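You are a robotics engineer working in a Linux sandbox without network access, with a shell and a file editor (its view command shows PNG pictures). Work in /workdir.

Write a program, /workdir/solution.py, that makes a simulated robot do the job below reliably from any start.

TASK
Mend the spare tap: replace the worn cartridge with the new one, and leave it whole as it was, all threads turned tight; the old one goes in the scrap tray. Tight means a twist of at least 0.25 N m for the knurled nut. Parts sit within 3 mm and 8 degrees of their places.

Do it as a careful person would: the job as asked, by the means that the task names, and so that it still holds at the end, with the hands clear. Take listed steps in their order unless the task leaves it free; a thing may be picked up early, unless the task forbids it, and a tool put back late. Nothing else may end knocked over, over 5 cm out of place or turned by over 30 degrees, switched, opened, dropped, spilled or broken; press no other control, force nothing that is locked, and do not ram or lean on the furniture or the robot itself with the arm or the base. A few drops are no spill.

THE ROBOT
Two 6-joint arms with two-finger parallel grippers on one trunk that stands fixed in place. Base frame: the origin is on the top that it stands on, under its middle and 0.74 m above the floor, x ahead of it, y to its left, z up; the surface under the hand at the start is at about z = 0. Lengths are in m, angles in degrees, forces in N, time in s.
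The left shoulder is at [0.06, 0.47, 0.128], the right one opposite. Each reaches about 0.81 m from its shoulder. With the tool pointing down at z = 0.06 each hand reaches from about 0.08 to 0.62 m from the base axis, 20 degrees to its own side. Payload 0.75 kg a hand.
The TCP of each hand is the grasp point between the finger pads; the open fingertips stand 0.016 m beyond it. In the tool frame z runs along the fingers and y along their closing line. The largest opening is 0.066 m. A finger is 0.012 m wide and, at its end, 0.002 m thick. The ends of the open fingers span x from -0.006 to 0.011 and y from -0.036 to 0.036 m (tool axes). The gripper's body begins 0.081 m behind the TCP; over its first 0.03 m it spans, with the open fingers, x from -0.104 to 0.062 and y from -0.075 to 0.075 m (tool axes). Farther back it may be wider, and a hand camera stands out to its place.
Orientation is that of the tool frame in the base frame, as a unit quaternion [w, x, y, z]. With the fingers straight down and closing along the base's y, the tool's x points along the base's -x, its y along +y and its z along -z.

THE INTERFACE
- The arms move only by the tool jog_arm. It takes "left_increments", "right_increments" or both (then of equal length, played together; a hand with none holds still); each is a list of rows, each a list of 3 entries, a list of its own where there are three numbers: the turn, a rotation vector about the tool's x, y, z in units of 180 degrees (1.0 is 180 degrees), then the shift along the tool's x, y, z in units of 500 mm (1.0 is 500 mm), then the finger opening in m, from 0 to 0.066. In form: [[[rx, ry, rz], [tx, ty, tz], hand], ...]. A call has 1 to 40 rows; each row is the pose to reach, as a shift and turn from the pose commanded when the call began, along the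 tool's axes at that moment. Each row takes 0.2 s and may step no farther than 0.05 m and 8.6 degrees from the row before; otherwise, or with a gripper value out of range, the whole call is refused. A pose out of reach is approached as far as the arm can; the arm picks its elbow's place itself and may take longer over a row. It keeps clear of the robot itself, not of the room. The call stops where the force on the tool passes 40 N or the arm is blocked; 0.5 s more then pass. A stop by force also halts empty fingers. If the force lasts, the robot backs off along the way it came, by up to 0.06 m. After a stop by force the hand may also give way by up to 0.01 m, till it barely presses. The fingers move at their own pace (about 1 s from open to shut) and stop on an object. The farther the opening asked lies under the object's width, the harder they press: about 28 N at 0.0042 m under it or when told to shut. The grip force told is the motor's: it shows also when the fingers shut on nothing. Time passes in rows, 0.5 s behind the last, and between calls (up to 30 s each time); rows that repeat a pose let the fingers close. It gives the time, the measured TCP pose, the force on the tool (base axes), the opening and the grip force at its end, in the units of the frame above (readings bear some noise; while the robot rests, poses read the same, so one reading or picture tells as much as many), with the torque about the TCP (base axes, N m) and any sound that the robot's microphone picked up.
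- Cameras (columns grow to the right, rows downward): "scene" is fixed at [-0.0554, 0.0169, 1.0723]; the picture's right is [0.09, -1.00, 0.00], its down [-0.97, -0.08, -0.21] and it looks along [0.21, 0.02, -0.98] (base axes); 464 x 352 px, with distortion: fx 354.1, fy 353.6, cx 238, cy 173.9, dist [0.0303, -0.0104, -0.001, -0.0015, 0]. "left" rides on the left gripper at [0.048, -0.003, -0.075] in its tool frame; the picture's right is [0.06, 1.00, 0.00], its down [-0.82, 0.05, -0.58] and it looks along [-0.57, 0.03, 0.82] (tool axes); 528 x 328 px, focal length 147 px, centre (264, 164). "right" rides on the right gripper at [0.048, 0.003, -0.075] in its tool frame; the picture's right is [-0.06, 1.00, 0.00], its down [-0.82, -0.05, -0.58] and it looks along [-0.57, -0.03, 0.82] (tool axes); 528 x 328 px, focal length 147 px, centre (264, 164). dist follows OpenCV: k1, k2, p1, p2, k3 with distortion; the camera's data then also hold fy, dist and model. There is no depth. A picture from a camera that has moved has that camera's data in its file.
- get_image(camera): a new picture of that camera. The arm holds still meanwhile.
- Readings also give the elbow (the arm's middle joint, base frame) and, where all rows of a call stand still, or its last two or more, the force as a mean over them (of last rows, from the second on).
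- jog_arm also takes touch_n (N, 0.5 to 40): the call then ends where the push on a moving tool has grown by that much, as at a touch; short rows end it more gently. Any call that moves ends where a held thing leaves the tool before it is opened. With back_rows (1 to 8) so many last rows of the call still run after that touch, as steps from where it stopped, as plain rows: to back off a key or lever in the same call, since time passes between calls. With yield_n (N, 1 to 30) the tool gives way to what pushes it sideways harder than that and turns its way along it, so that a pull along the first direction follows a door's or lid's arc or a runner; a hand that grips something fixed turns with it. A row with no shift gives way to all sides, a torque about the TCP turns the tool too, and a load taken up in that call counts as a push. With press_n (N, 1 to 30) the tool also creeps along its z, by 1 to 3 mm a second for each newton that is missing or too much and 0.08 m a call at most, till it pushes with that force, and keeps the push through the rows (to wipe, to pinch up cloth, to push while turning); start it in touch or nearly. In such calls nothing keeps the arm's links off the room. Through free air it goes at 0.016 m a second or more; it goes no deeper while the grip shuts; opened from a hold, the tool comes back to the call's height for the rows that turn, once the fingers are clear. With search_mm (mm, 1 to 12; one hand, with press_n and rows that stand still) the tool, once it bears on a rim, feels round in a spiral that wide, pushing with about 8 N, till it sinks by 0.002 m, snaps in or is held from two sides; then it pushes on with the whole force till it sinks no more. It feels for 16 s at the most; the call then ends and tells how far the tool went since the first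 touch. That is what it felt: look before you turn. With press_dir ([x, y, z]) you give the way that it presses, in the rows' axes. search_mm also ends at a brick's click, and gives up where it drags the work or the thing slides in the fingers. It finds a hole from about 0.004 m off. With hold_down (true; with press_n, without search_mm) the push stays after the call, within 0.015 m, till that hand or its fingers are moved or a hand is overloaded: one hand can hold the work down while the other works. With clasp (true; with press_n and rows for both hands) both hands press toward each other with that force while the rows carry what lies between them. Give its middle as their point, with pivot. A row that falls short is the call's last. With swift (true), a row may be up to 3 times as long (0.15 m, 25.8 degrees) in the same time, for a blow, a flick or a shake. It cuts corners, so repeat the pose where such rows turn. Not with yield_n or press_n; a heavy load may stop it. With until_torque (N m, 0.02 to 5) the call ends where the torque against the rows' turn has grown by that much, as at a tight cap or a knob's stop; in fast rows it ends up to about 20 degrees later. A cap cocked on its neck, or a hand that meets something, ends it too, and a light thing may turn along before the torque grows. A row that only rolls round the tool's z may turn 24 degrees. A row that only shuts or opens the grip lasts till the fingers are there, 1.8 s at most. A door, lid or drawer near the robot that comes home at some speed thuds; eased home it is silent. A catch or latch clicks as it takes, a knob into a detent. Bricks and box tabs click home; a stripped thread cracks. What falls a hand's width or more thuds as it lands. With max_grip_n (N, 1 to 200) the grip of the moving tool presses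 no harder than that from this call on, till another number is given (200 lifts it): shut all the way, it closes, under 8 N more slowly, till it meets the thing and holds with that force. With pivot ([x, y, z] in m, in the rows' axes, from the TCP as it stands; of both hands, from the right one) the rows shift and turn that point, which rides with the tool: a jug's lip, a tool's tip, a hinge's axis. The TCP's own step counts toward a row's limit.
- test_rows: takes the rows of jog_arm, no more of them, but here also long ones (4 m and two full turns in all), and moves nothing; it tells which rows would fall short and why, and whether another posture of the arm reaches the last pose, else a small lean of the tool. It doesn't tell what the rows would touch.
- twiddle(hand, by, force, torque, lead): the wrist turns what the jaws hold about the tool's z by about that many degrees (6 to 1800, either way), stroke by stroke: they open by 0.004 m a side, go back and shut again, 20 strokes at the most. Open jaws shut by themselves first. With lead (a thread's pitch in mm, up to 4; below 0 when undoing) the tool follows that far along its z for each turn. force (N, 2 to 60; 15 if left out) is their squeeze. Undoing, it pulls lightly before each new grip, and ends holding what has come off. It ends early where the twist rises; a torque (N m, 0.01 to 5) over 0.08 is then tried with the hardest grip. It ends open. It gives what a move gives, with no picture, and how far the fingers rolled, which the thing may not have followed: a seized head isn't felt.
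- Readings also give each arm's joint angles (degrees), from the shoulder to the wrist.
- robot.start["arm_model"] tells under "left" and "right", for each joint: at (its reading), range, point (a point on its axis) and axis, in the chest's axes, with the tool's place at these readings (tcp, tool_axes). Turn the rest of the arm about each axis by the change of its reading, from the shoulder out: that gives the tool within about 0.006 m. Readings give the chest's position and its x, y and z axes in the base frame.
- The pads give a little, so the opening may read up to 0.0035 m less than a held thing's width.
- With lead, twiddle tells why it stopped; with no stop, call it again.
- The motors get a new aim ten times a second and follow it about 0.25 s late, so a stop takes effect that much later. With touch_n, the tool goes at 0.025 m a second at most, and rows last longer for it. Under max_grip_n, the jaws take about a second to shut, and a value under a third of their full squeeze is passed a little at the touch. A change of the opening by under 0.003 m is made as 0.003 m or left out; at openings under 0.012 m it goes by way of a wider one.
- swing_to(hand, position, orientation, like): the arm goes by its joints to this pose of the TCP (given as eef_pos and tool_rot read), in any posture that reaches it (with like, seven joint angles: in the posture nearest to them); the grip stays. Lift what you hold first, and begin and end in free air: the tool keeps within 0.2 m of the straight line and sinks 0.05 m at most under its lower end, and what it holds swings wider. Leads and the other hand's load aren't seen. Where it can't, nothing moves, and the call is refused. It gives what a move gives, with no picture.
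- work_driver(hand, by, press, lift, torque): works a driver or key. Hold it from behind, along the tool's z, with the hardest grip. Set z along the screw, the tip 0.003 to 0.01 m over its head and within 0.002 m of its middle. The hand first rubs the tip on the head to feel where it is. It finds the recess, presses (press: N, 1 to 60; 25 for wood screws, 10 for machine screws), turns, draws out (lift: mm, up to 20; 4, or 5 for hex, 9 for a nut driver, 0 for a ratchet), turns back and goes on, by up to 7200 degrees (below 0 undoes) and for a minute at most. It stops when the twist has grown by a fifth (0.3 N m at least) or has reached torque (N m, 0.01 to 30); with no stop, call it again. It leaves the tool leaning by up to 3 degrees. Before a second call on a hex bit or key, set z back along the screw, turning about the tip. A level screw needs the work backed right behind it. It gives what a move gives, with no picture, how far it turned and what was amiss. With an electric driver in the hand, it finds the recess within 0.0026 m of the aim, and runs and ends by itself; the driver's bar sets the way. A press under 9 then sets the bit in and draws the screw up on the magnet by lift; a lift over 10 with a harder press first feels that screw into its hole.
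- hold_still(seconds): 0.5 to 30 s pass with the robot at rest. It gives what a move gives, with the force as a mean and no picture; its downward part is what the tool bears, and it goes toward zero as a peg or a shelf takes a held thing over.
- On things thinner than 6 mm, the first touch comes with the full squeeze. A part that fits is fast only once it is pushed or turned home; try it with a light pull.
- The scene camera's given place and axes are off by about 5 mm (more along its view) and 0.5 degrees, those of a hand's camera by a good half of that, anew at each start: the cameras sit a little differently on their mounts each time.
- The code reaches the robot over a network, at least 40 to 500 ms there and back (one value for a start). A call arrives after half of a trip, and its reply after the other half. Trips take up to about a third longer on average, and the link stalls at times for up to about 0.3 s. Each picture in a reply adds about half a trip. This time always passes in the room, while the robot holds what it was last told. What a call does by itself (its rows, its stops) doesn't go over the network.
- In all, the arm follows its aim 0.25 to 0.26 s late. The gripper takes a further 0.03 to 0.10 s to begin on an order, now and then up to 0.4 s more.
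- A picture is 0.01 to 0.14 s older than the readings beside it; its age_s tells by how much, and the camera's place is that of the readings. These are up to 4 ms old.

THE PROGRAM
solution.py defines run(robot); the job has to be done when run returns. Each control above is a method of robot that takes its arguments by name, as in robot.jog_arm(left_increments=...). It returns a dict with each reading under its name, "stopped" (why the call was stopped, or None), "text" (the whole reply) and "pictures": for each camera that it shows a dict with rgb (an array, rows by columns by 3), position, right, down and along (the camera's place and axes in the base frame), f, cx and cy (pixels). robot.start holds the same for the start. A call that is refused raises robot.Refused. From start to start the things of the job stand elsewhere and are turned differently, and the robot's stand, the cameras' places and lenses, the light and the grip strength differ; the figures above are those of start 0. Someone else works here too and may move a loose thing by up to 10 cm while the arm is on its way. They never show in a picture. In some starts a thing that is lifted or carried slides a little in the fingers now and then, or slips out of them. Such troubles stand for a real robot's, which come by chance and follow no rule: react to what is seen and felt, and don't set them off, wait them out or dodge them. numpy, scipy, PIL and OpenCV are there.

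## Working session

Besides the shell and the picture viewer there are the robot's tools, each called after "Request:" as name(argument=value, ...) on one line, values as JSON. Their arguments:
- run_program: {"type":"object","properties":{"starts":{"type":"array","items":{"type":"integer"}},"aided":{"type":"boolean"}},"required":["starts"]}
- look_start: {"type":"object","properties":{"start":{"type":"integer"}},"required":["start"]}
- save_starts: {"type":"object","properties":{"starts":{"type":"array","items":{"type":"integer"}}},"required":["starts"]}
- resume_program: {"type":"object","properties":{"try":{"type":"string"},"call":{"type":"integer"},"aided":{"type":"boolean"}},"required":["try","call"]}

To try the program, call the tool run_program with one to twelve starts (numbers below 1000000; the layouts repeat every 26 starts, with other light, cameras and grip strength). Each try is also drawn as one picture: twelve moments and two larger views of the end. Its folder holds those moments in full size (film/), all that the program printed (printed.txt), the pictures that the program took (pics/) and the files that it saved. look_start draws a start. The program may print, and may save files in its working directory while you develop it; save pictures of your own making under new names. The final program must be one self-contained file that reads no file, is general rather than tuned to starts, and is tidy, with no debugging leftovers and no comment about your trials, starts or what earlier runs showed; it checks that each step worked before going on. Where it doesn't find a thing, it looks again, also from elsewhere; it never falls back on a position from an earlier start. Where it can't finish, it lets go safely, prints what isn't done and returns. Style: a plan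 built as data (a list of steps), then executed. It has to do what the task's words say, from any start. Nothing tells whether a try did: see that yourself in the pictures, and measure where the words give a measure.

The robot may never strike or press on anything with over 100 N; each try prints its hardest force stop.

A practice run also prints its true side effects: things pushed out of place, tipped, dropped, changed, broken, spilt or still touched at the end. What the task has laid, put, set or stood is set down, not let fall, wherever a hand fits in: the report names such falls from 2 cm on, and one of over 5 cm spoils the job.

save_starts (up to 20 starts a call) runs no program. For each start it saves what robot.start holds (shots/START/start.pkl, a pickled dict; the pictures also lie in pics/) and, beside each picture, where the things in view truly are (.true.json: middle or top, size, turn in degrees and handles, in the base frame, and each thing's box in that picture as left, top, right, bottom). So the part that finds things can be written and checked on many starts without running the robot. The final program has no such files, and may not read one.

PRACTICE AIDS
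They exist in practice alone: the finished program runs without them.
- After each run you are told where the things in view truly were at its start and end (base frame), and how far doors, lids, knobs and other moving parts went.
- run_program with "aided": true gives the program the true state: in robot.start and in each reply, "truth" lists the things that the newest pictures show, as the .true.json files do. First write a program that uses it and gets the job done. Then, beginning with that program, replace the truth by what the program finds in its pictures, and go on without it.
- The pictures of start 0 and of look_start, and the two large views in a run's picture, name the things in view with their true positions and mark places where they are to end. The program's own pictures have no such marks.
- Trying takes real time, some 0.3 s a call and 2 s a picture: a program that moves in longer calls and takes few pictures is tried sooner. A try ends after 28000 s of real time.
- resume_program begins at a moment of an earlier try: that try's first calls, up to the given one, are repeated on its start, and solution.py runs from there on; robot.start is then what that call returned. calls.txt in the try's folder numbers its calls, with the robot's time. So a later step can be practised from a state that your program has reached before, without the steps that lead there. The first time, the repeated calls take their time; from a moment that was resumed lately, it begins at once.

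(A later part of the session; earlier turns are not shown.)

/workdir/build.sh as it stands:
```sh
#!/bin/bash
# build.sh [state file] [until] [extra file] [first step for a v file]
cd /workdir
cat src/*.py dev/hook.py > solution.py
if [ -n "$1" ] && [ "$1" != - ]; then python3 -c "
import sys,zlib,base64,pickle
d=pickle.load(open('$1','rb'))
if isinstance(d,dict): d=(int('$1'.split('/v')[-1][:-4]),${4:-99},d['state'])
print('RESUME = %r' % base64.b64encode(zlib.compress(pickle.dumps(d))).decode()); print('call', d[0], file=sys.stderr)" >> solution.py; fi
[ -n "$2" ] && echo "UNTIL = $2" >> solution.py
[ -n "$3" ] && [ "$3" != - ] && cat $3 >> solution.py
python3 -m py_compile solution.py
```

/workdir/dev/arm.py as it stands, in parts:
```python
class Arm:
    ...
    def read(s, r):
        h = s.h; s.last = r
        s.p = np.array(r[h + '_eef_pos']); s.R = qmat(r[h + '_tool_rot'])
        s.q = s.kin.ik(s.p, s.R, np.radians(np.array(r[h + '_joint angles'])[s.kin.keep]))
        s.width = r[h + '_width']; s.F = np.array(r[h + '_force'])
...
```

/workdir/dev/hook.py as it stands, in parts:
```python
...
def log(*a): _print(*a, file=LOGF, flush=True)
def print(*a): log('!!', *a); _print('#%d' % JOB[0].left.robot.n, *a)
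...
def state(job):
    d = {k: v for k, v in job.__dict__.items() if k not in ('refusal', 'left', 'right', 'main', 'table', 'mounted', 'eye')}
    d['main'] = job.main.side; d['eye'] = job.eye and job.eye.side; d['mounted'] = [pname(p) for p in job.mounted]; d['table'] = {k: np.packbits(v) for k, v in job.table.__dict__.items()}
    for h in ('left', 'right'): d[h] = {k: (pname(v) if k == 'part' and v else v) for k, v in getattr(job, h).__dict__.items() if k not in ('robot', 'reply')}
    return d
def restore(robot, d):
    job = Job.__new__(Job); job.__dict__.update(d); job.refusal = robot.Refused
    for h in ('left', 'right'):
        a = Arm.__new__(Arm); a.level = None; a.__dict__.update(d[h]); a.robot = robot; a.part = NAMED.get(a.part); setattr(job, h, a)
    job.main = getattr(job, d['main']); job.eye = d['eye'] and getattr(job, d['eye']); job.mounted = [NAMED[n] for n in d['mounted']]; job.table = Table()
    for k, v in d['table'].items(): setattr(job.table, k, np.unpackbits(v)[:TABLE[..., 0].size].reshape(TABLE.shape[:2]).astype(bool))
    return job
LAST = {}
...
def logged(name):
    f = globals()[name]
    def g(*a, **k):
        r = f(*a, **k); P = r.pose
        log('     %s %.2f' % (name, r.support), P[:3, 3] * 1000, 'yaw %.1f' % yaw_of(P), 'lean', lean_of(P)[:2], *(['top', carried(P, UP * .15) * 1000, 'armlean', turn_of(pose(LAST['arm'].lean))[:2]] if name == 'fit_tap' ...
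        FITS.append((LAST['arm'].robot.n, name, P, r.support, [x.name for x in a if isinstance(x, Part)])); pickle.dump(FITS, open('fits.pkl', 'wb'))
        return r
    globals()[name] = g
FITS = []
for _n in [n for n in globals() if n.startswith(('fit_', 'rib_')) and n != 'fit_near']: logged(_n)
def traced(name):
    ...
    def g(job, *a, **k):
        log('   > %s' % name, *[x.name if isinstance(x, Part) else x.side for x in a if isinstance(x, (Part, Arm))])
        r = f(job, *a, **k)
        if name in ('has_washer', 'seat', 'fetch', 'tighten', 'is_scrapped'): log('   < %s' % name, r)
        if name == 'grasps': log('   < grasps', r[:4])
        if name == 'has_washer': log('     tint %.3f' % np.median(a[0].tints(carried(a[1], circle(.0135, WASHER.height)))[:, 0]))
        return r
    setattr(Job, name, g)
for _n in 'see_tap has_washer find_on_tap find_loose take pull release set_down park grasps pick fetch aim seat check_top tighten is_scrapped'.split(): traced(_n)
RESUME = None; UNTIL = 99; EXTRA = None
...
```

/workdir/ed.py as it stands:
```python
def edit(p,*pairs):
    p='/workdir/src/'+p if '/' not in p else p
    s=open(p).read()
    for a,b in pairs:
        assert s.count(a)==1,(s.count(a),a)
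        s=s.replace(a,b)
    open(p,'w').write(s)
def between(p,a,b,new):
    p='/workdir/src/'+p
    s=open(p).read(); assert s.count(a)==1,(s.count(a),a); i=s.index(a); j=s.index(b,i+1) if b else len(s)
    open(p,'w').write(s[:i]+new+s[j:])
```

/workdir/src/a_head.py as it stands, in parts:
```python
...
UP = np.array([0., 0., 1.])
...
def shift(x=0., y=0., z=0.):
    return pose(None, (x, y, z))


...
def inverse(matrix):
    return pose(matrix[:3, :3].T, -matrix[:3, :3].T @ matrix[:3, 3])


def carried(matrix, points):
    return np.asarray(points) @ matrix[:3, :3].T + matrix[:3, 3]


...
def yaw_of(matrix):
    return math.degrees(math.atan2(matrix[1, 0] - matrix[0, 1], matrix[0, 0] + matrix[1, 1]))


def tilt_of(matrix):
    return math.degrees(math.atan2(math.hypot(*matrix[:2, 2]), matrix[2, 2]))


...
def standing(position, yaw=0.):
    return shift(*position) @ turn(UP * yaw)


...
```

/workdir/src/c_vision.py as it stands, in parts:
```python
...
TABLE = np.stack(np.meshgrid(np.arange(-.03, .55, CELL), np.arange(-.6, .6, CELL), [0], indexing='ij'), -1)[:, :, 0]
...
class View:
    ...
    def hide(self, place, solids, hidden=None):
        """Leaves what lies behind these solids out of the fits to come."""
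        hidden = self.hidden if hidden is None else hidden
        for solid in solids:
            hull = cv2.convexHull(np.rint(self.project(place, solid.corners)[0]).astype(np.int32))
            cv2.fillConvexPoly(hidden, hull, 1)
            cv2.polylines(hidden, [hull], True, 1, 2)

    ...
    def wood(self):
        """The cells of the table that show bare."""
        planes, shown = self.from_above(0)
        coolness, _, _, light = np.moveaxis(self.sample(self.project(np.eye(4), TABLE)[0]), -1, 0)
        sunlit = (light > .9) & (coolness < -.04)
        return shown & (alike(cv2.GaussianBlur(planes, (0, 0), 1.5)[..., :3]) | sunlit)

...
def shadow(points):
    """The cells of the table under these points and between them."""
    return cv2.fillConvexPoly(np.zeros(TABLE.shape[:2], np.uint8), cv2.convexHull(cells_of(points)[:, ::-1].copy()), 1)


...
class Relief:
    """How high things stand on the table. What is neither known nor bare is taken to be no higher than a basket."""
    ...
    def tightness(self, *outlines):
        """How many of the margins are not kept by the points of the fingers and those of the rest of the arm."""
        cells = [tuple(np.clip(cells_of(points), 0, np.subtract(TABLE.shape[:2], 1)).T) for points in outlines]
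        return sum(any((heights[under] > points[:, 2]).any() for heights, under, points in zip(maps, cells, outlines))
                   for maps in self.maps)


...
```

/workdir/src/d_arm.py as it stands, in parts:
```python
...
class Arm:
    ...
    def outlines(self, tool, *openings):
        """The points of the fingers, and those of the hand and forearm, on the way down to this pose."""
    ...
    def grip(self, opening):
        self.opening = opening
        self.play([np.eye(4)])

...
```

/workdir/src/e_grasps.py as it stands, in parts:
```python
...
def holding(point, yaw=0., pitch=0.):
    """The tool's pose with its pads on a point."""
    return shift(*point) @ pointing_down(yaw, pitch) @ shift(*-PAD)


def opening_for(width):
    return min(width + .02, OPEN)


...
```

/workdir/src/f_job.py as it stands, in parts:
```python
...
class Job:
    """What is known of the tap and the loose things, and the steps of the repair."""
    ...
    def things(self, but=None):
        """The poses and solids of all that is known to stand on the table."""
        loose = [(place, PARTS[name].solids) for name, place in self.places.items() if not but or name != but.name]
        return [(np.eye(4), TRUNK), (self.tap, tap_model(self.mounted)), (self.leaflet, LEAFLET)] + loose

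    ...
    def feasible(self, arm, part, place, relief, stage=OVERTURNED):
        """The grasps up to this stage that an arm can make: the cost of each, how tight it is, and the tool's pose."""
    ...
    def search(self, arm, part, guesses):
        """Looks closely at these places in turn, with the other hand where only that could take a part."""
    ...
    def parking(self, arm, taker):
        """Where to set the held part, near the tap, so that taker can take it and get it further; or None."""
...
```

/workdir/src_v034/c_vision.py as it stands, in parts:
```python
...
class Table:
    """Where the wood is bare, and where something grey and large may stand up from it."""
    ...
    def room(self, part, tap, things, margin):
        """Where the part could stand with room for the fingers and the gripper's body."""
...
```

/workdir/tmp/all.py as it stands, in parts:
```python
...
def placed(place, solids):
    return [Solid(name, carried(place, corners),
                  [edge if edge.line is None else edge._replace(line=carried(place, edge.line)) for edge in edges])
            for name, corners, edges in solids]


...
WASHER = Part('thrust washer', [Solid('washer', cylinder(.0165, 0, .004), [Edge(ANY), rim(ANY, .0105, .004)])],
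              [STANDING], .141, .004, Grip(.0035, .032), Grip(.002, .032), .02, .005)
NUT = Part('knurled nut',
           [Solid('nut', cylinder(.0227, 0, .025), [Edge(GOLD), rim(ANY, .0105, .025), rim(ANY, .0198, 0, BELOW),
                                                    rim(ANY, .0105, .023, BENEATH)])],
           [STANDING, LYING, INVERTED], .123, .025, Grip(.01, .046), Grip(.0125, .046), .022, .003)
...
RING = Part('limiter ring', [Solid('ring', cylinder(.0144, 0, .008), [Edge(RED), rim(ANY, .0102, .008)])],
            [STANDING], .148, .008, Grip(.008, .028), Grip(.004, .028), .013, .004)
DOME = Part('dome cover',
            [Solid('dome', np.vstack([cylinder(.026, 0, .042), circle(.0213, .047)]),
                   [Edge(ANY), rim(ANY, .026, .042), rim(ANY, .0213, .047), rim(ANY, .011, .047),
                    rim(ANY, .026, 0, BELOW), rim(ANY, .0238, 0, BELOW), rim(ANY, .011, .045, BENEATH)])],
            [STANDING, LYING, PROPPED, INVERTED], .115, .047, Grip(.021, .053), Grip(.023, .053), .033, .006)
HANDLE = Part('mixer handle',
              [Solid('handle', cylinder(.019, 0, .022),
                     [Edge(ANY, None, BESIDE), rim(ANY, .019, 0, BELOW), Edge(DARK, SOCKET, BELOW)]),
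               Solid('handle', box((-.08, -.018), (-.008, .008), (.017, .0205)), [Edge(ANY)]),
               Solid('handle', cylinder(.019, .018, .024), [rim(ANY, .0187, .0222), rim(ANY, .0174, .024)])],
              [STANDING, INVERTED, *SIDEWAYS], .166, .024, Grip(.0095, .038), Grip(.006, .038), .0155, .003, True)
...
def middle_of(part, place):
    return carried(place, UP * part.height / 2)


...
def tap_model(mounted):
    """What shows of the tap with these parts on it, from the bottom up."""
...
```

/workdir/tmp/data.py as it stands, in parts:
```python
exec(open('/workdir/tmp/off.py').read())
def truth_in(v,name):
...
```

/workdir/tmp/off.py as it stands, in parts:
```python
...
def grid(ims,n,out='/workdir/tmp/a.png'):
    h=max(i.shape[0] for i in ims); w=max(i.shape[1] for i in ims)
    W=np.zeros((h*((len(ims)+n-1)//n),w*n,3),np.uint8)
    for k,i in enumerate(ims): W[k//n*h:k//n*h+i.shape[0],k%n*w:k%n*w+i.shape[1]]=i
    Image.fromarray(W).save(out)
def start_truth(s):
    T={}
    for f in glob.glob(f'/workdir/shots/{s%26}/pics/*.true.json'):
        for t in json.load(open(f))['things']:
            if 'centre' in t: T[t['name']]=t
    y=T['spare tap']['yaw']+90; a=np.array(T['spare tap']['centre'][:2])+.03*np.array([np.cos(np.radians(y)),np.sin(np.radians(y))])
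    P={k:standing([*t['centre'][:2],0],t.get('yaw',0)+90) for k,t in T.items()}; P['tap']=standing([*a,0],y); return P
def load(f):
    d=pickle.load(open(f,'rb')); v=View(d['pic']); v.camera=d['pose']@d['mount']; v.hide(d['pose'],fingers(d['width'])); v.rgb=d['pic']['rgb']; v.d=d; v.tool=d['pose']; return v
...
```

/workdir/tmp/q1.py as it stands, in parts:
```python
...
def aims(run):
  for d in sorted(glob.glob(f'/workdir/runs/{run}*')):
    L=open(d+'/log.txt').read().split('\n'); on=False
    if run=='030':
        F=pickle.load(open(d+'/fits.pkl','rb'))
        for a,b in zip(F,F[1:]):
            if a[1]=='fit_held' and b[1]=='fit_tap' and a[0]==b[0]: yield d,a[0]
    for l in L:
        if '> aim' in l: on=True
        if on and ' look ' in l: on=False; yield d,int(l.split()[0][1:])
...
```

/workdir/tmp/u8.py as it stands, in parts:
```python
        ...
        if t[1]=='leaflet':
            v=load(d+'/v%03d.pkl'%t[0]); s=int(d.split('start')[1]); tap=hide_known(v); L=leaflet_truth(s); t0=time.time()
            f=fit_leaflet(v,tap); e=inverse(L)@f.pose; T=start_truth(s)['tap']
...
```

```bash
cd /workdir; python3 - <<'P'
from ed import *
edit('/workdir/dev/hook.py',
("""    d = {k: v for k, v in job.__dict__.items() if k not in ('refusal', 'left', 'right', 'main', 'table', 'mounted', 'eye')}
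""","""    d = {k: v for k, v in job.__dict__.items() if k not in ('refusal', 'left', 'right', 'main', 'bare', 'mounted', 'eye')}
"""),
("d['table'] = {k: np.packbits(v) for k, v in job.table.__dict__.items()}","d['bare'] = np.packbits(job.bare)"),
("""; job.table = Table()
    for k, v in d['table'].items(): setattr(job.table, k, np.unpackbits(v)[:TABLE[..., 0].size].reshape(TABLE.shape[:2]).astype(bool))
""","""
    job.bare = np.unpackbits(d['bare'])[:TABLE[..., 0].size].reshape(TABLE.shape[:2]).astype(bool)
"""),
("if n.startswith(('fit_', 'rib_')) and n != 'fit_near']: logged(_n)","""if n.startswith(('fit_', 'rib_')) and n != 'fit_part']: logged(_n)
_likely = likely_poses
def likely_poses(view, spots, part, reach):
    t0 = time.process_time(); r = _likely(view, spots, part, reach)
    log('     likely %s %d spots %.1fs:' % (part.name, len(spots), time.process_time() - t0), '; '.join('%.2f %s t%.0f' % (s, middle_of(part, P) * 1000, tilt_of(P)) for s, P in r[:5]))
    return r"""),
("""        log('   > %s' % name, *[x.name if isinstance(x, Part) else x.side for x in a if isinstance(x, (Part, Arm))])
        r = f(job, *a, **k)
        if name in ('has_washer', 'seat', 'fetch', 'tighten', 'is_scrapped'): log('   < %s' % name, r)
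        if name == 'grasps': log('   < grasps', r[:4])
""","""        log('   > %s' % name, *[x.name if isinstance(x, Part) else x.side for x in a if isinstance(x, (Part, Arm))])
        t0 = time.process_time(); r = f(job, *a, **k)
        if name in ('has_washer', 'seat', 'tighten', 'choose'): log('   < %s' % name, r)
        if name == 'parking': log('   < parking %.1fs' % (time.process_time() - t0), r and (r[0][:3, 3] * 1000, round(tilt_of(r[0])), round(tilt_of(r[1])), round(yaw_of(r[0]))))
"""),
("'see_tap has_washer find_on_tap find_loose take pull release set_down park grasps pick fetch aim seat check_top tighten is_scrapped'","'see_tap has_washer find_on_tap find_loose take pull release set_down park parking choose pick search fetch obtain aim seat check_top tighten'"),
)
P
./build.sh && echo ok
```

```text
ok
```

```bash
cd /workdir; ls runs | sed 's/_start.*//' | uniq -c | tr '\n' ' '; echo; ls runs | grep -E '^03[0-4]' | tr '\n' ' '; cat tmp/u6.py | head -30; ./ev 033_start62
```

```text
      1 002       1 004       1 005       1 006       1 007       1 008       1 009       1 010       4 011       1 012       1 013       1 014       1 015       1 016       3 017      12 018       8 019       4 020       3 021       1 022       1 023       1 024       1 025       1 026       1 027       1 028       1 029      12 030       4 031       3 032      12 033      12 034 
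030_start50 030_start51 030_start52 030_start53 030_start54 030_start55 030_start56 030_start57 030_start58 030_start59 030_start60 030_start61 031_start62 031_start63 031_start64 031_start65 032_start62 032_start63 032_start64 033_start65 033_start66 033_start67 033_start68 033_start69 033_start70 033_start71 033_start72 033_start73 033_start74 033_start75 033_start76 034_start77 034_start78 034_start79 034_start80 034_start81 034_start82 034_start83 034_start84 034_start85 034_start86 034_start87 034_start88 exec(open('/workdir/tmp/u2.py').read().split('for name in sys.argv')[0])
def leaflet_truth(s):
    S=start_truth(s); L=[p for k,p in S.items() if 'leaflet' in k][0]
    y=(yaw_of(L)+90)%180-90
    return standing(L[:3,3],y)@shift(-.0965)
def search(view,tiles,part,step):
    solids=[s for s in part.solids if s.name!='rib']; starts=[]
    for spot in tiles:
        for rest in part.rests:
            sym=abs(rest[2,2])>.99 and part is not HANDLE
            starts.append(best(view.slide(laid(part,turn(UP*yaw)@rest,spot),solids,.027) for yaw in range(0,360,360 if sym else step)))
    fits=[]
    for _,place in sorted(starts,key=lambda f:-f.support)[:30]:
        fits.append(view.fit(place,solids,[.003,.003,.002,3,3,6],carried(place,UP*part.height/2),reaches=(2,1.5,1.5),evenly=True))
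    return sorted(fits,key=lambda f:-f.support)
if __name__=='__main__':
 for name in sys.argv[1:]:
    part=PARTS[[n for n in PARTS if name in n][0]]; out=[]; t0=time.time(); R={}
    for v,t in samples(part.name,('survey',)):
        c=np.array(t['centre']); tap=hide_known(v); L=leaflet_truth(v.start); v.hide(L,[Solid('l',box((.02,),(-.21,.21),(.03,)).tolist()+box((.185,),(-.21,.21),(.265,)).tolist())])
        for o in v.d['truth']:
            if o['name'] in PARTS and o['name']!=part.name and 'centre' in o and o['centre'][2]<.07: v.hide(shift(*o['centre']),[Solid('o',box((-.018,.018),(-.018,.018),(-.01,.01)))])
        at=v.tool[:3,3]; tiles=np.array([[at[0]+x,at[1]+y,.002] for x in np.arange(-.15,.151,.05) for y in np.arange(-.2,.201,.05)])
        l=carried(inverse(tap),tiles); tiles[(abs(l[:,:2])<[.06,.075]).all(1),2]=.0195
        tiles=tiles[(carried(inverse(L),tiles)[:,0]<.02)|(abs(carried(inverse(L),tiles)[:,1])>.19)]
        F=search(v,tiles,part,12 if part is HANDLE else 24); keep=[]; R[v.tag]=[tuple(f) for f in F]
        for f in F:
            m=carried(f.pose,[-.03*(part is HANDLE),0,part.height/2])
            if all(np.linalg.norm(m-k[1])>.03 for k in keep): keep.append((f.support,m))
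        hit=[i for i,k in enumerate(keep) if np.linalg.norm((k[1]-c)[:2])<.035]
```

```bash
cd /workdir; export OMP_NUM_THREADS=1 OPENBLAS_NUM_THREADS=1; cat > tmp/w1.py <<'P'
exec(open('/workdir/tmp/off.py').read())
import re
def leaflet_truth(s):
    S=start_truth(s); L=[p for k,p in S.items() if 'leaflet' in k][0]
    y=(yaw_of(L)+90)%180-90
    return standing(L[:3,3],y)@shift(-.0965)
class Rob:
    Refused=KeyError
    def __init__(s,n): s.start=pickle.load(open('/workdir/shots/%d/start.pkl'%(n%26),'rb'))
def mkjob(d):
    s=int(d.split('start')[1]); job=Job(Rob(s)); log=open(d+'/log.txt').read()
    m=re.search(r'== step (\d+) at call (\d+): look for room[^\n]*\n(.*?)== step',log,re.S)
    ns=[int(x) for x in re.findall(r'#(\d+) look',m.group(3))]
    for n in ns:
        v=load(d+'/v%03d.pkl'%n); job.tap=v.d['state']['tap']; job.main=getattr(job,v.d['state']['main'])
        v.hide(job.tap,tap_model(job.mounted)); job.bare|=v.wood()
    job.leaflet=leaflet_truth(s); job.s=s
    return job
def dirs():
    seen={}
    for d in sorted(glob.glob('/workdir/runs/03[034]_*')): seen[int(d.split('start')[1])%26]=d
    return [seen[k] for k in sorted(seen)]
if __name__=='__main__':
  ims=[]
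  for d in dirs():
    job=mkjob(d); arm=job.main; out=[]; t0=time.time()
    for part in HANDLE,DOME,RING,NUT,WASHER:
        place=job.tap@shift(z=part.seat); tool=holding(carried(place,UP*part.grip.height),yaw_of(job.tap))
        arm.part,arm.hold,arm.span=part,inverse(tool)@place,part.grip.width-.001; job.mounted.pop()
        r=job.parking(arm,arm)
        if r is None: out.append('NONE'); continue
        job.places[part.name]=r[1]
        T=Relief(job.things(part),job.bare).tightness(*arm.outlines(r[0]@inverse(arm.hold),opening_for(arm.span)))
        out.append('%s y%.0f T%d'%(np.round(r[1][:2,3]*1000).astype(int),yaw_of(r[0]),T))
    # can each be re-taken in the reverse order
    for part in WASHER,NUT,RING,DOME,HANDLE:
        if part.name not in job.places: continue
        rel=Relief(job.things(part),job.bare); F=[(c+(0,12,60,150)[t],t,g) for c,t,g,_ in job.feasible(arm,part,job.places[part.name],rel)]
        out.append('%d/%d'%(min(F)[2].stage,min(F)[1]) if F else 'NO')
    print(job.s%26,arm.side[0],np.round(job.tap[:2,3]*1000).astype(int),' | '.join(out),'%.1fs'%(time.time()-t0),flush=True)
    im=np.dstack([job.bare*120]*3).astype(np.uint8)
    for P,solids in job.things():
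        for so in placed(P,solids): im[shadow(so.corners)>0]=(255,160,0)
    im=np.ascontiguousarray(im[::-1,::-1][:,40:360]); cv2.putText(im,str(job.s%26),(3,14),0,.5,(0,255,255),1); ims.append(im)
  grid(ims,5)
P
python3 tmp/w1.py
```

```text
Traceback (most recent call last):
  File "/workdir/tmp/w1.py", line 26, in <module>
    job=mkjob(d); arm=job.main; out=[]; t0=time.time()
  File "/workdir/tmp/w1.py", line 13, in mkjob
    ns=[int(x) for x in re.findall(r'#(\d+) look',m.group(3))]
                                                  ^^^^^^^
AttributeError: 'NoneType' object has no attribute 'group'
```

```bash
cd /workdir; grep -h "== step" runs/030_start50/log.txt | head -5;  grep -h "== step" runs/033_start65/log.txt | head -5; grep -h "== step" runs/034_start80/log.txt | head -5; ./lg 034_start80 tap 0 30 | cut -c1-170
```

```text
== step 0 at call 0: find the tap
== step 1 at call 8: look for room on the table
== step 2 at call 17: take off the mixer handle
== step 3 at call 57: take off the dome cover
== step 4 at call 103: take off the limiter ring
== step 0 at call 0: find the tap
== step 1 at call 8: look for room on the table
== step 2 at call 14: take off the mixer handle
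== step 3 at call 53: take off the dome cover
== step 4 at call 103: take off the limiter ring
== step 0 at call 0: find the tap
== step 1 at call 10: look for room on the table
== step 0 at call 0: find the tap
 #1 2s l [299.5 390.0 294.0] yaw -0.2 lean [-0.1 0.2] F [0.3, -0.6, 1.4] Tz 0.02 w 65.9 g 0.1
 #2 2s l [301.6 389.3 279.2] yaw -0.1 lean [-0.1 0.1] F [1.7, -0.5, 2.7] Tz -0.01 w 65.9 g 0.1
 #3 3s r [279.8 -122.3 315.6] yaw -0.5 lean [0.1 -7.5] F [-3.4, -3.2, -4.0] Tz -0.03 w 65.9 g 0.0
 #4 4s r [282.0 -115.3 263.4] yaw -0.0 lean [0.6 -8.8] F [3.0, 4.8, 1.6] Tz -0.01 w 65.9 g 0.0
 #5 look tap [164, 9, 67] y-89.0 t0
 #6 7s r [301.5 -391.8 293.7] yaw 0.2 lean [-1.5 -0.1] F [3.1, 0.7, 1.2] Tz 0.03 w 65.9 g 0.0
 #7 8s r [300.7 -391.9 280.2] yaw 0.2 lean [-0.2 -0.3] F [3.9, 0.5, 1.1] Tz 0.02 w 65.9 g 0.0
 #8 12s l [192.8 5.5 256.0] yaw 0.1 lean [-0.7 0.1] F [-1.1, 6.1, -3.2] Tz -0.01 w 65.9 g 0.1
 #9 13s l [193.6 2.9 242.3] yaw 0.2 lean [-1.1 -0.1] F [2.4, -8.8, 3.4] Tz 0.03 w 65.9 g 0.0
 #10 look tap [164, 9, 67] y-89.0 t0
 fit_tap 0.79 [206.1 13.8 -4.7] yaw 2.3 lean [-1.0 2.3] top [200.1 11.2 145.1] armlean [0.0 0.0]
== step 1 at call 10: look 
 #11 16s l [242.4 252.5 294.4] yaw -0.0 lean [1.6 -7.9] F [1.9, -2.5, 1.7] Tz 0.02 w 65.9 g 0.0
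 #12 17s l [237.4 251.9 281.9] yaw -0.2 lean [-0.1 -8.1] F [2.3, -1.8, 1.5] Tz 0.0 w 65.9 g 0.0
 #13 look tap [164, 9, 67] y-89.0 t0
 #14 19s l [345.4 290.5 293.8] yaw 0.2 lean [-0.0 -0.7] F [-1.8, 1.2, -1.4] Tz 0.01 w 65.9 g 0.1
 #15 20s l [353.0 287.6 284.3] yaw 0.0 lean [0.7 0.6] F [0.3, -0.7, 1.7] Tz 0.04 w 65.9 g 0.1
 #16 look tap [164, 9, 67] y-89.0 t0
 #17 23s l [216.4 11.9 261.8] yaw -0.7 lean [-0.9 25.0] F [-0.9, 5.9, -2.8] Tz -0.04 w 65.9 g 0.2
 #18 24s l [217.3 9.5 262.4] yaw 0.5 lean [-0.1 25.4] F [-0.5, 0.4, 1.2] Tz 0.06 w 65.9 g 0.1
 #19 look tap [164, 9, 67] y-89.0 t0
 #20 25s l [216.7 5.8 260.4] yaw -0.4 lean [-0.7 34.5] F [0.1, -7.2, 2.6] Tz 0.04 w 65.9 g 0.0
 #21 26s l [216.4 9.6 261.6] yaw 0.3 lean [-0.1 35.3] F [0.4, -6.3, 2.4] Tz 0.05 w 65.9 g 0.1
 #22 look tap [164, 9, 67] y-89.0 t0
 > see_tap left
 #23 28s l [195.4 11.5 248.9] yaw 2.1 lean [0.9 0.6] F [0.1, -1.4, 1.3] Tz 0.05 w 65.9 g 0.0
 #24 29s l [195.4 9.1 230.3] yaw 2.2 lean [0.5 -0.2] F [-0.9, 1.2, -0.9] Tz 0.03 w 65.9 g 0.0
 #25 look tap [164, 9, 67] y-89.0 t0
 fit_tap 0.63 [197.3 2.2 -4.8] yaw 2.4 lean [2.4 0.2] top [196.8 8.5 145.0] armlean [-1.0 2.3]
 fit_tap 0.78 [196.8 9.6 -2.9] yaw 2.1 lean [-0.1 -0.2] top [197.3 9.5 147.1] armlean [-1.0 2.3]
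 fit_tap 0.20 [180.6 -29.7 1.1] yaw 2.0 lean [7.2 -3.2] top [189.0 -11.0 149.7] armlean [-1.0 2.3]
 fit_tap 0.81 [196.7 9.7 -1.8] yaw 2.1 lean [-0.1 -0.1] top [197.0 9.4 148.2] armlean [-1.0 2.3]
 fit_tap 0.80 [196.8 9.7 -1.9] yaw 2.1 lean [-0.1 -0.1] top [197.0 9.4 148.1] armlean [-1.0 2.3]
 fit_tap 0.81 [196.8 9.7 -2.0] yaw 2.0 lean [-0.1 -0.1] top [197.0 9.3 148.0] armlean [-1.0 2.3]
 fit_tap 0.47 [216.1 24.2 -7.9] yaw 3.2 lean [-4.3 5.3] top [202.4 13.0 141.1] armlean [-1.0 2.3]
 fit_tap 0.79 [196.8 9.5 -5.2] yaw 2.2 lean [0.0 0.0] top [196.8 9.6 144.8] armlean [-1.0 2.3]
 fit_tap 0.75 [196.7 9.4 -6.2] yaw 2.2 lean [0.1 -0.2] top [197.3 9.6 143.8] armlean [-1.0 2.3]
 > pull left mixer handle
 > take left mixer handle
 #26 31s l [198.1 9.3 219.1] yaw 2.2 lean [-0.0 0.1] F [0.2, -0.7, 2.7] Tz 0.02 w 58.1 g 0.1
 #27 32s l [200.5 8.8 205.7] yaw 2.2 lean [-0.2 0.1] F [0.8, -1.7, 1.8] Tz 0.03 w 58.1 g 0.1
 #28 33s l [200.4 9.1 193.6] yaw 2.2 lean [-0.5 -0.3] F [1.2, -4.3, 2.6] Tz -0.01 w 58.1 g 0.0
 #29 34s l [200.3 9.0 189.4] yaw 2.2 lean [-0.6 -0.3] F [0.7, -3.8, 1.4] Tz -0.01 w 58.1 g 0.1
 #30 34s l [199.2 9.8 184.5] yaw 2.0 lean [-0.8 -0.6] F [1.1, -5.4, 1.7] Tz 0.04 w 58.1 g 0.0
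```

```bash
cd /workdir; export OMP_NUM_THREADS=1 OPENBLAS_NUM_THREADS=1; sed -i "s/(.\*?)== step',log,re.S)/(.*?)(== step|> see_tap)',log,re.S)/; s/m.group(3))\]/m.group(3))][:2]/" tmp/w1.py; python3 tmp/w1.py
```

```text
0 r [255 -45] [ 306 -180] y0 T0 | [ 252 -240] y-0 T0 | [ 318 -234] y-0 T0 | [ 366 -252] y-0 T0 | [ 282 -288] y-0 T0 | 0/0 | 0/0 | 0/0 | 0/0 | 0/0 1.0s
1 r [234 -71] [ 318 -324] y-0 T0 | [ 294 -192] y-0 T0 | [ 360 -336] y-0 T0 | [ 324 -396] y-0 T0 | [ 120 -144] y-0 T0 | 0/0 | 0/0 | 0/0 | 0/0 | 0/0 1.1s
2 l [ 196    9] [ 258  138] y-0 T0 | [ 300   96] y-0 T0 | [ 288  174] y-0 T0 | [ 246  216] y-0 T0 | [ 288  246] y-0 T0 | 0/0 | 0/0 | 0/0 | 0/0 | 1/0 1.2s
3 r [226  -2] [ 270 -144] y-0 T0 | [ 294 -198] y0 T0 | [ 240 -216] y0 T0 | [ 252 -276] y0 T0 | [ 132 -102] y0 T0 | 0/0 | 0/0 | 0/0 | 0/0 | 1/0 1.0s
4 l [ 238   13] [ 342  234] y0 T0 | [ 294  138] y0 T0 | [ 264  294] y0 T0 | [ 372  276] y0 T0 | [ 306  294] y0 T0 | 0/0 | 0/0 | 0/0 | 0/0 | 0/1 1.1s
5 l [ 237   31] [ 342  306] y-0 T0 | [ 288  162] y-0 T0 | [ 264  240] y-0 T0 | [ 390  330] y-0 T0 | [ 288  366] y-0 T0 | 0/0 | 0/0 | 0/0 | 0/0 | 0/0 1.1s
6 r [191  -2] [ 306 -264] y0 T0 | [288 -96] y0 T0 | [ 264 -174] y0 T0 | [ 360 -276] y0 T0 | [ 270 -330] y0 T0 | 0/0 | 0/0 | 0/0 | 0/0 | 0/0 1.2s
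7 r [235  -4] [ 258 -138] y0 T0 | [ 300 -174] y-0 T0 | [ 222 -198] y-0 T0 | [ 246 -240] y-0 T0 | [ 300 -252] y-0 T0 | 0/0 | 0/0 | 0/0 | 0/0 | 1/0 1.0s
8 l [ 210   12] [ 282  138] y-0 T0 | [ 246  198] y0 T0 | [ 288  228] y0 T0 | [ 306  282] y0 T0 | [ 156  198] y0 T0 | 0/0 | 0/0 | 0/0 | 0/0 | 0/0 1.0s
9 r [230 -44] [ 342 -264] y-0 T0 | [ 306 -156] y0 T0 | [ 264 -324] y0 T0 | [ 372 -306] y0 T0 | [ 306 -330] y0 T0 | 0/0 | 0/0 | 0/0 | 0/0 | 0/1 1.0s
10 r [236 -12] [ 312 -252] y-0 T0 | [ 306 -132] y-0 T0 | [ 252 -162] y-0 T0 | [ 360 -270] y-0 T0 | [ 264 -318] y-0 T0 | 0/0 | 0/0 | 0/0 | 0/0 | 0/0 1.1s
13 r [230 -51] [ 306 -174] y0 T0 | [ 264 -234] y0 T0 | [ 312 -252] y0 T0 | [ 348 -282] y0 T0 | [ 270 -306] y0 T0 | 0/0 | 0/0 | 0/0 | 0/0 | 0/0 1.0s
14 r [227 -39] [ 288 -174] y0 T0 | [ 246 -234] y0 T0 | [ 300 -234] y0 T0 | [ 348 -252] y0 T0 | [ 264 -294] y0 T0 | 0/0 | 0/0 | 0/0 | 0/0 | 0/0 0.9s
15 r [218 -76] [ 324 -324] y0 T0 | [ 264 -204] y-0 T0 | [ 108 -168] y-0 T0 | [ 360 -360] y-0 T0 | [ 300 -396] y-0 T0 | 0/0 | 0/0 | 0/0 | 0/0 | 0/0 1.0s
16 l [ 245   16] [ 348  270] y0 T0 | [ 294  144] y-0 T0 | [ 270  330] y-0 T0 | [ 390  300] y-0 T0 | [ 312  330] y-0 T0 | 0/0 | 0/0 | 0/0 | 0/0 | 0/0 1.1s
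17 r [200 -14] [ 282 -246] y0 T0 | [ 246 -168] y-0 T0 | [ 102 -120] y-0 T0 | [ 318 -282] y-0 T0 | [ 264 -318] y-0 T0 | 0/0 | 0/0 | 0/0 | 0/0 | 0/0 1.0s
18 r [187 -33] [ 252 -162] y0 T0 | [ 240 -234] y-0 T0 | [  90 -132] y-0 T0 | [ 252 -306] y-0 T0 | [ 306 -312] y-0 T0 | 0/0 | 0/0 | 0/0 | 0/0 | 0/0 1.0s
19 r [ 184 -126] [ 264 -252] y0 T0 | [ 306 -186] y-0 T0 | [258 -12] y-0 T0 | [ 312 -270] y-0 T0 | [ 264 -324] y-0 T0 | 0/0 | 0/0 | 0/0 | 0/0 | 0/1 1.0s
20 r [240 -27] [ 288 -162] y-0 T0 | [ 252 -222] y0 T0 | [ 294 -252] y0 T0 | [ 324 -288] y0 T0 | [ 252 -300] y0 T0 | 0/0 | 0/0 | 0/0 | 0/0 | 0/0 1.0s
21 l [ 247    8] [ 318  264] y0 T0 | [ 294  138] y0 T0 | [ 252  204] y0 T0 | [ 348  306] y0 T0 | [ 264  324] y0 T0 | 0/0 | 0/0 | 0/0 | 0/0 | 0/1 1.1s
22 r [239 -34] [ 264 -168] y0 T0 | [ 270 -234] y-0 T0 | [ 294 -282] y-0 T0 | [ 330 -312] y-0 T0 | [ 282 -354] y-0 T0 | 0/0 | 0/0 | 0/0 | 0/0 | 1/0 1.0s
23 l [ 257   30] [ 348  258] y0 T0 | [ 306  162] y-0 T0 | [ 282  318] y-0 T0 | [ 384  294] y-0 T0 | [ 324  330] y-0 T0 | 0/0 | 0/0 | 0/0 | 0/0 | 0/0 1.2s
24 r [257 -37] [ 300 -168] y-0 T0 | [ 258 -228] y0 T0 | [ 306 -246] y0 T0 | [ 354 -264] y0 T0 | [ 264 -300] y0 T0 | 0/0 | 0/0 | 0/0 | 0/0 | 0/0 1.0s
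25 r [213 -35] [ 300 -246] y-0 T0 | [ 258 -168] y-0 T0 | [ 252 -306] y-0 T0 | [ 330 -288] y-0 T0 | [ 282 -336] y-0 T0 | 0/0 | 0/0 | 0/0 | 0/0 | 0/1 1.1s
```

View /workdir/tmp/a.png

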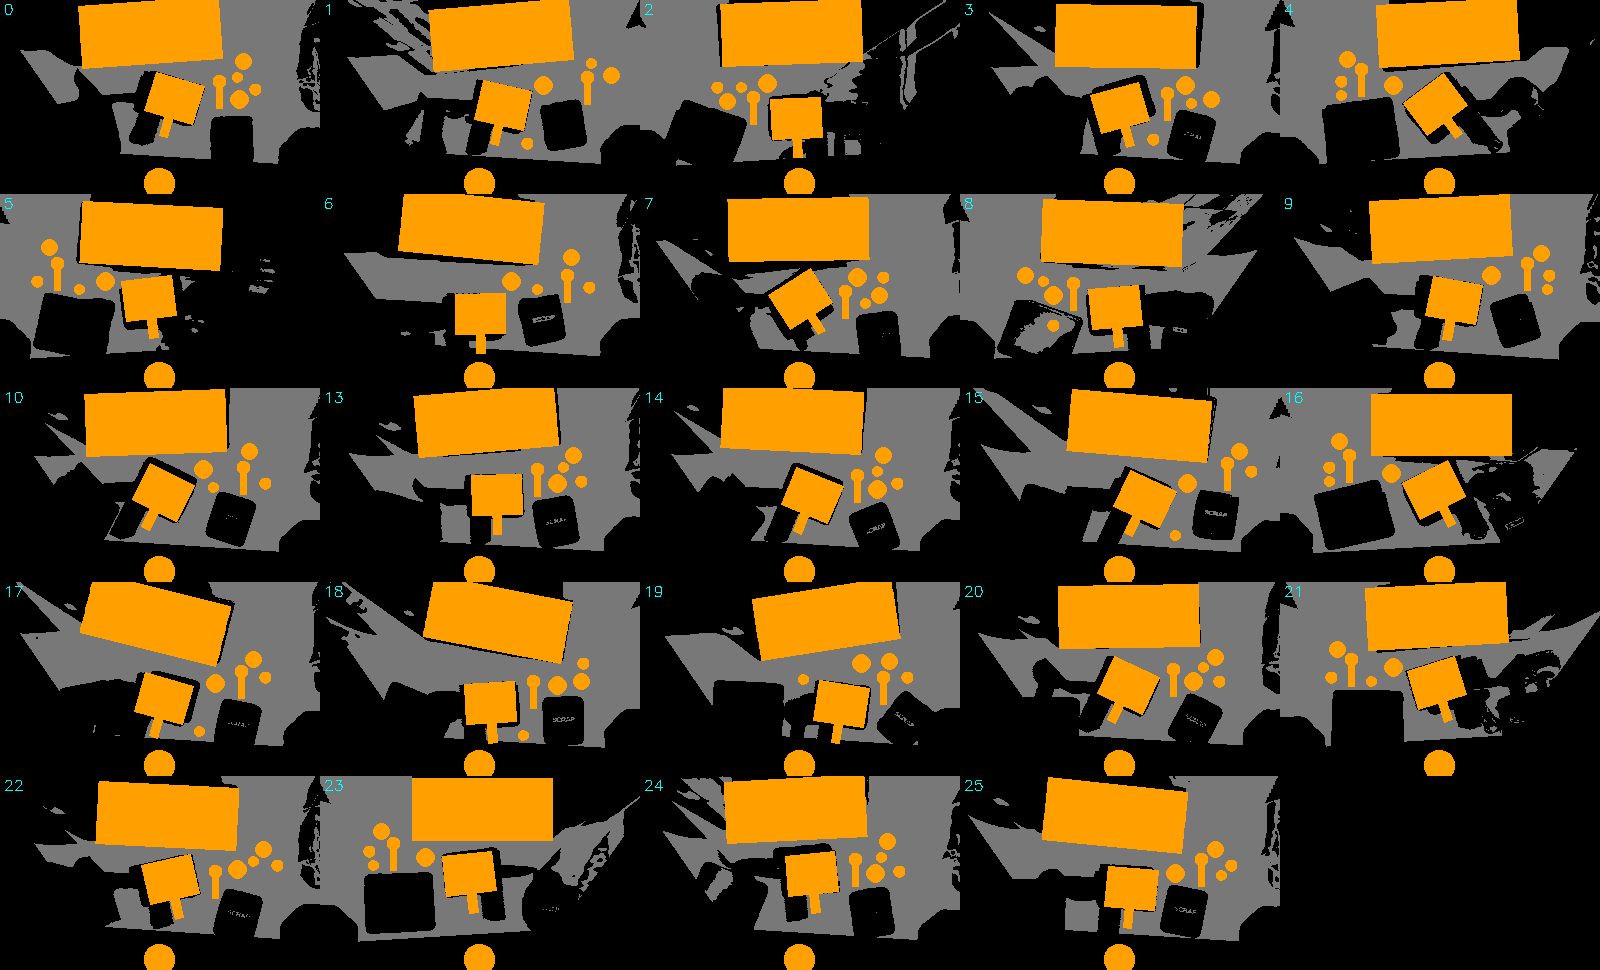

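```bash
cd /workdir; ./build.sh
```

```text
(no output)
```

Request:
run_program(starts=[89,90,91,92,94,97], aided=true)

```text
start 89: the program ran to its end; ended at 1177 s after 752 calls; force stops 0; side effects: none; picture: runs/035_start89/film.png
truly, at the start (base frame, m): spare tap middle [0.155, -0.048, 0.067], turned -92.0 degrees; new cartridge middle [0.062, 0.189, 0.041], turned -115.0 degrees; mixer handle middle [0.154, -0.048, 0.177], turned -92.0 degrees; dome cover middle [0.184, -0.049, 0.139], turned -92.0 degrees; scrap tray top [0.135, -0.235, 0.004], turned -63.0 degrees; napkin middle [0.373, -0.533, 0.027], its own corners [[0.411, -0.531, 0.006], [0.45, -0.594, 0.025], [0.287, -0.662, 0.007], [0.294, -0.414, 0.044]], 36% lying open; linen basket middle [0.37, -0.555, 0.033], turned -90.0 degrees; scrap tray middle [0.135, -0.235, 0.013], turned -63.0 degrees; parts tray middle [0.129, 0.224, 0.006], turned -115.0 degrees
truly, at the end (base frame, m): spare tap middle [0.155, -0.048, 0.067], turned -92.0 degrees; new cartridge middle [0.183, -0.049, 0.144], turned -92.0 degrees; limiter ring middle [0.184, -0.05, 0.152], turned -93.0 degrees; mixer handle middle [0.153, -0.048, 0.177], turned -92.0 degrees; dome cover middle [0.184, -0.049, 0.139], turned -92.0 degrees; worn cartridge middle [0.133, -0.243, 0.041], turned -94.0 degrees; scrap tray top [0.135, -0.235, 0.004], turned -63.0 degrees; napkin middle [0.373, -0.533, 0.027], its own corners [[0.411, -0.531, 0.006], [0.45, -0.594, 0.025], [0.287, -0.662, 0.007], [0.294, -0.414, 0.044]], 36% lying open; linen basket middle [0.37, -0.555, 0.033], turned -90.0 degrees; scrap tray middle [0.135, -0.235, 0.013], turned -63.0 degrees; parts tray middle [0.129,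 0.224, 0.006], turned -115.0 degrees; leaflet middle [0.433, 0.019, 0.133], turned -101.0 degrees
END 752 clock 1176

start 90: the program ran to its end; ended at 1151 s after 837 calls; force stops 0; side effects: none; picture: runs/035_start90/film.png
truly, at the start (base frame, m): spare tap middle [0.142, -0.124, 0.067], turned -92.0 degrees; new cartridge middle [0.094, 0.108, 0.041], turned -105.0 degrees; mixer handle middle [0.141, -0.124, 0.177], turned -92.0 degrees; dome cover middle [0.172, -0.126, 0.139], turned -92.0 degrees; scrap tray top [0.174, -0.319, 0.004], turned -100.0 degrees; scrap tray middle [0.174, -0.319, 0.013], turned -100.0 degrees; napkin middle [0.373, -0.633, 0.027], its own corners [[0.411, -0.631, 0.006], [0.45, -0.694, 0.025], [0.287, -0.762, 0.007], [0.294, -0.514, 0.044]], 36% lying open; leaflet middle [0.457, -0.089, 0.133], turned -92.0 degrees; linen basket middle [0.37, -0.655, 0.033], turned -90.0 degrees
truly, at the end (base frame, m): spare tap middle [0.142, -0.125, 0.067], turned -93.0 degrees; new cartridge middle [0.17, -0.126, 0.144], turned -92.0 degrees; limiter ring middle [0.171, -0.126, 0.152], turned -92.0 degrees; mixer handle middle [0.141, -0.125, 0.177], turned -92.0 degrees; dome cover middle [0.172, -0.126, 0.139], turned -92.0 degrees; worn cartridge middle [0.175, -0.313, 0.041], turned -108.0 degrees; scrap tray top [0.174, -0.319, 0.004], turned -100.0 degrees; scrap tray middle [0.174, -0.319, 0.013], turned -100.0 degrees; napkin middle [0.373, -0.633, 0.027], its own corners [[0.411, -0.631, 0.006], [0.45, -0.694, 0.025], [0.287, -0.762, 0.007], [0.294, -0.514, 0.044]], 36% lying open; linen basket middle [0.37, -0.655, 0.033], turned -90.0 degrees; parts tray middle [0.154, 0.154, 0.006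], turned -105.0 degrees; leaflet middle [0.457, -0.089, 0.133], turned -92.0 degrees
#422 put on the thrust washer: the fingers met something on their way to the thrust washer
END 837 clock 1151

start 91: the program ran to its end; ended at 906 s after 759 calls; force stops 0; side effects: none; picture: runs/035_start91/film.png
truly, at the start (base frame, m): spare tap middle [0.192, -0.05, 0.067], turned -88.0 degrees; new cartridge middle [0.066, 0.191, 0.041], turned -106.0 degrees; mixer handle middle [0.191, -0.05, 0.177], turned -88.0 degrees; dome cover middle [0.221, -0.049, 0.139], turned -88.0 degrees; scrap tray top [0.149, -0.225, 0.004], turned -79.0 degrees; scrap tray middle [0.149, -0.225, 0.013], turned -79.0 degrees; leaflet middle [0.455, -0.02, 0.133], turned -85.0 degrees; napkin middle [0.372, -0.533, 0.027], its own corners [[0.411, -0.531, 0.006], [0.45, -0.594, 0.025], [0.287, -0.662, 0.007], [0.294, -0.414, 0.044]], 36% lying open; linen basket middle [0.37, -0.555, 0.033], turned -90.0 degrees; parts tray middle [0.128, 0.236, 0.006], turned -106.0 degrees
truly, at the end (base frame, m): spare tap middle [0.192, -0.05, 0.067], turned -88.0 degrees; new cartridge middle [0.22, -0.049, 0.144], turned -86.0 degrees; mixer handle middle [0.252, -0.047, 0.177], turned 94.0 degrees; dome cover middle [0.221, -0.049, 0.139], turned -89.0 degrees; worn cartridge middle [0.142, -0.226, 0.041], turned -88.0 degrees; scrap tray top [0.149, -0.225, 0.004], turned -79.0 degrees; napkin middle [0.372, -0.533, 0.027], its own corners [[0.411, -0.531, 0.006], [0.45, -0.594, 0.025], [0.287, -0.662, 0.007], [0.294, -0.414, 0.044]], 36% lying open; linen basket middle [0.37, -0.555, 0.033], turned -90.0 degrees; scrap tray middle [0.149, -0.225, 0.013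], turned -79.0 degrees; parts tray middle [0.128, 0.236, 0.006], turned -106.0 degrees; leaflet middle [0.455, -0.02, 0.133], turned -85.0 degrees
END 759 clock 906

start 92: the program ran to its end; ended at 862 s after 745 calls; force stops 0; side effects: none; picture: runs/035_start92/film.png
truly, at the start (base frame, m): spare tap middle [0.2, -0.033, 0.067], turned -110.0 degrees; new cartridge middle [0.064, 0.205, 0.041], turned -125.0 degrees; mixer handle middle [0.199, -0.033, 0.177], turned -110.0 degrees; dome cover middle [0.228, -0.043, 0.139], turned -110.0 degrees; scrap tray top [0.126, -0.23, 0.004], turned -66.0 degrees; scrap tray middle [0.126, -0.23, 0.013], turned -66.0 degrees; napkin middle [0.372, -0.533, 0.027], its own corners [[0.411, -0.531, 0.006], [0.45, -0.594, 0.025], [0.287, -0.662, 0.007], [0.294, -0.414, 0.044]], 36% lying open; leaflet middle [0.458, 0.021, 0.133], turned -93.0 degrees; linen basket middle [0.37, -0.555, 0.033], turned -90.0 degrees; parts tray middle [0.136, 0.228, 0.006], turned -125.0 degrees
truly, at the end (base frame, m): spare tap middle [0.2, -0.033, 0.067], turned -110.0 degrees; new cartridge middle [0.227, -0.043, 0.144], turned -109.0 degrees; mixer handle middle [0.199, -0.033, 0.177], turned -109.0 degrees; knurled nut middle [0.228, -0.043, 0.135], turned -69.0 degrees; dome cover middle [0.228, -0.043, 0.139], turned -110.0 degrees; worn cartridge middle [0.126, -0.23, 0.041], turned -104.0 degrees; scrap tray top [0.126, -0.23, 0.004], turned -66.0 degrees; napkin middle [0.372, -0.533, 0.027], its own corners [[0.411, -0.531, 0.006], [0.45, -0.594, 0.025], [0.287, -0.662, 0.007], [0.294, -0.414, 0.044]], 36% lying open; linen basket middle [0.37, -0.555, 0.033], turned -90.0 degrees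; scrap tray middle [0.126, -0.23, 0.013], turned -66.0 degrees; parts tray middle [0.136, 0.228, 0.006], turned -125.0 degrees; leaflet middle [0.458, 0.021, 0.133], turned -93.0 degrees
END 745 clock 862

start 94: the program ran to its end; ended at 870 s after 757 calls; force stops 0; side effects: none; picture: runs/035_start94/film.png
truly, at the start (base frame, m): spare tap middle [0.214, -0.001, 0.067], turned -60.0 degrees; new cartridge middle [0.144, 0.182, 0.041], turned -73.0 degrees; mixer handle middle [0.213, -0.002, 0.177], turned -60.0 degrees; dome cover middle [0.239, 0.014, 0.139], turned -60.0 degrees; scrap tray top [0.17, -0.226, 0.004], turned -61.0 degrees; leaflet middle [0.443, -0.007, 0.133], turned -90.0 degrees; scrap tray middle [0.17, -0.226, 0.013], turned -61.0 degrees; parts tray middle [0.17, 0.253, 0.006], turned -73.0 degrees
truly, at the end (base frame, m): spare tap middle [0.215, 0.0, 0.067], turned -59.0 degrees; mixer handle middle [0.214, 0.0, 0.177], turned -60.0 degrees; dome cover middle [0.24, 0.015, 0.139], turned -13.0 degrees; worn cartridge middle [0.157, -0.217, 0.041], turned -58.0 degrees; napkin middle [0.373, -0.533, 0.027], its own corners [[0.411, -0.531, 0.006], [0.45, -0.594, 0.025], [0.287, -0.662, 0.007], [0.294, -0.414, 0.044]], 36% lying open; linen basket middle [0.37, -0.555, 0.033], turned -90.0 degrees; parts tray middle [0.17, 0.253, 0.006], turned -73.0 degrees; scrap tray middle [0.17, -0.226, 0.013], turned -61.0 degrees
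#370 put in the new cartridge: the fingers did not get the new cartridge
END 757 clock 870

start 97: the program ran to its end; ended at 949 s after 909 calls; force stops 0; side effects: none; picture: runs/035_start97/film.png
truly, at the start (base frame, m): spare tap middle [0.155, -0.127, 0.067], turned -99.0 degrees; new cartridge middle [0.115, 0.088, 0.041], turned -94.0 degrees; mixer handle middle [0.154, -0.127, 0.177], turned -99.0 degrees; dome cover middle [0.184, -0.132, 0.139], turned -99.0 degrees; scrap tray top [0.136, -0.318, 0.004], turned -129.0 degrees; scrap tray middle [0.136, -0.318, 0.013], turned -129.0 degrees; leaflet middle [0.444, -0.079, 0.133], turned -81.0 degrees
truly, at the end (base frame, m): spare tap middle [0.155, -0.127, 0.067], turned -99.0 degrees; new cartridge middle [0.183, -0.131, 0.144], turned -101.0 degrees; thrust washer middle [0.184, -0.131, 0.143], turned -83.0 degrees; limiter ring middle [0.184, -0.131, 0.152], turned -100.0 degrees; mixer handle middle [0.154, -0.126, 0.177], turned -100.0 degrees; knurled nut middle [0.184, -0.132, 0.135], turned -43.0 degrees; dome cover middle [0.184, -0.132, 0.139], turned -159.0 degrees; worn cartridge middle [0.145, -0.3, 0.041], turned -106.0 degrees; scrap tray top [0.136, -0.318, 0.004], turned -129.0 degrees; scrap tray middle [0.136, -0.318, 0.013], turned -129.0 degrees; napkin middle [0.373, -0.633, 0.027], its own corners [[0.411, -0.631, 0.006], [0.45, -0.694, 0.025], [0.287, -0.762, 0.007], [0.294, -0.514, 0.044]], 36% lying open; linen basket middle [0.37, -0.655, 0.033], turned -90.0 degrees; leaflet middle [0.444, -0.079, 0.133], turned -81.0 degrees; parts tray middle [0.165, 0.145, 0.006], turned -94.0 degrees
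END 909 clock 949
```

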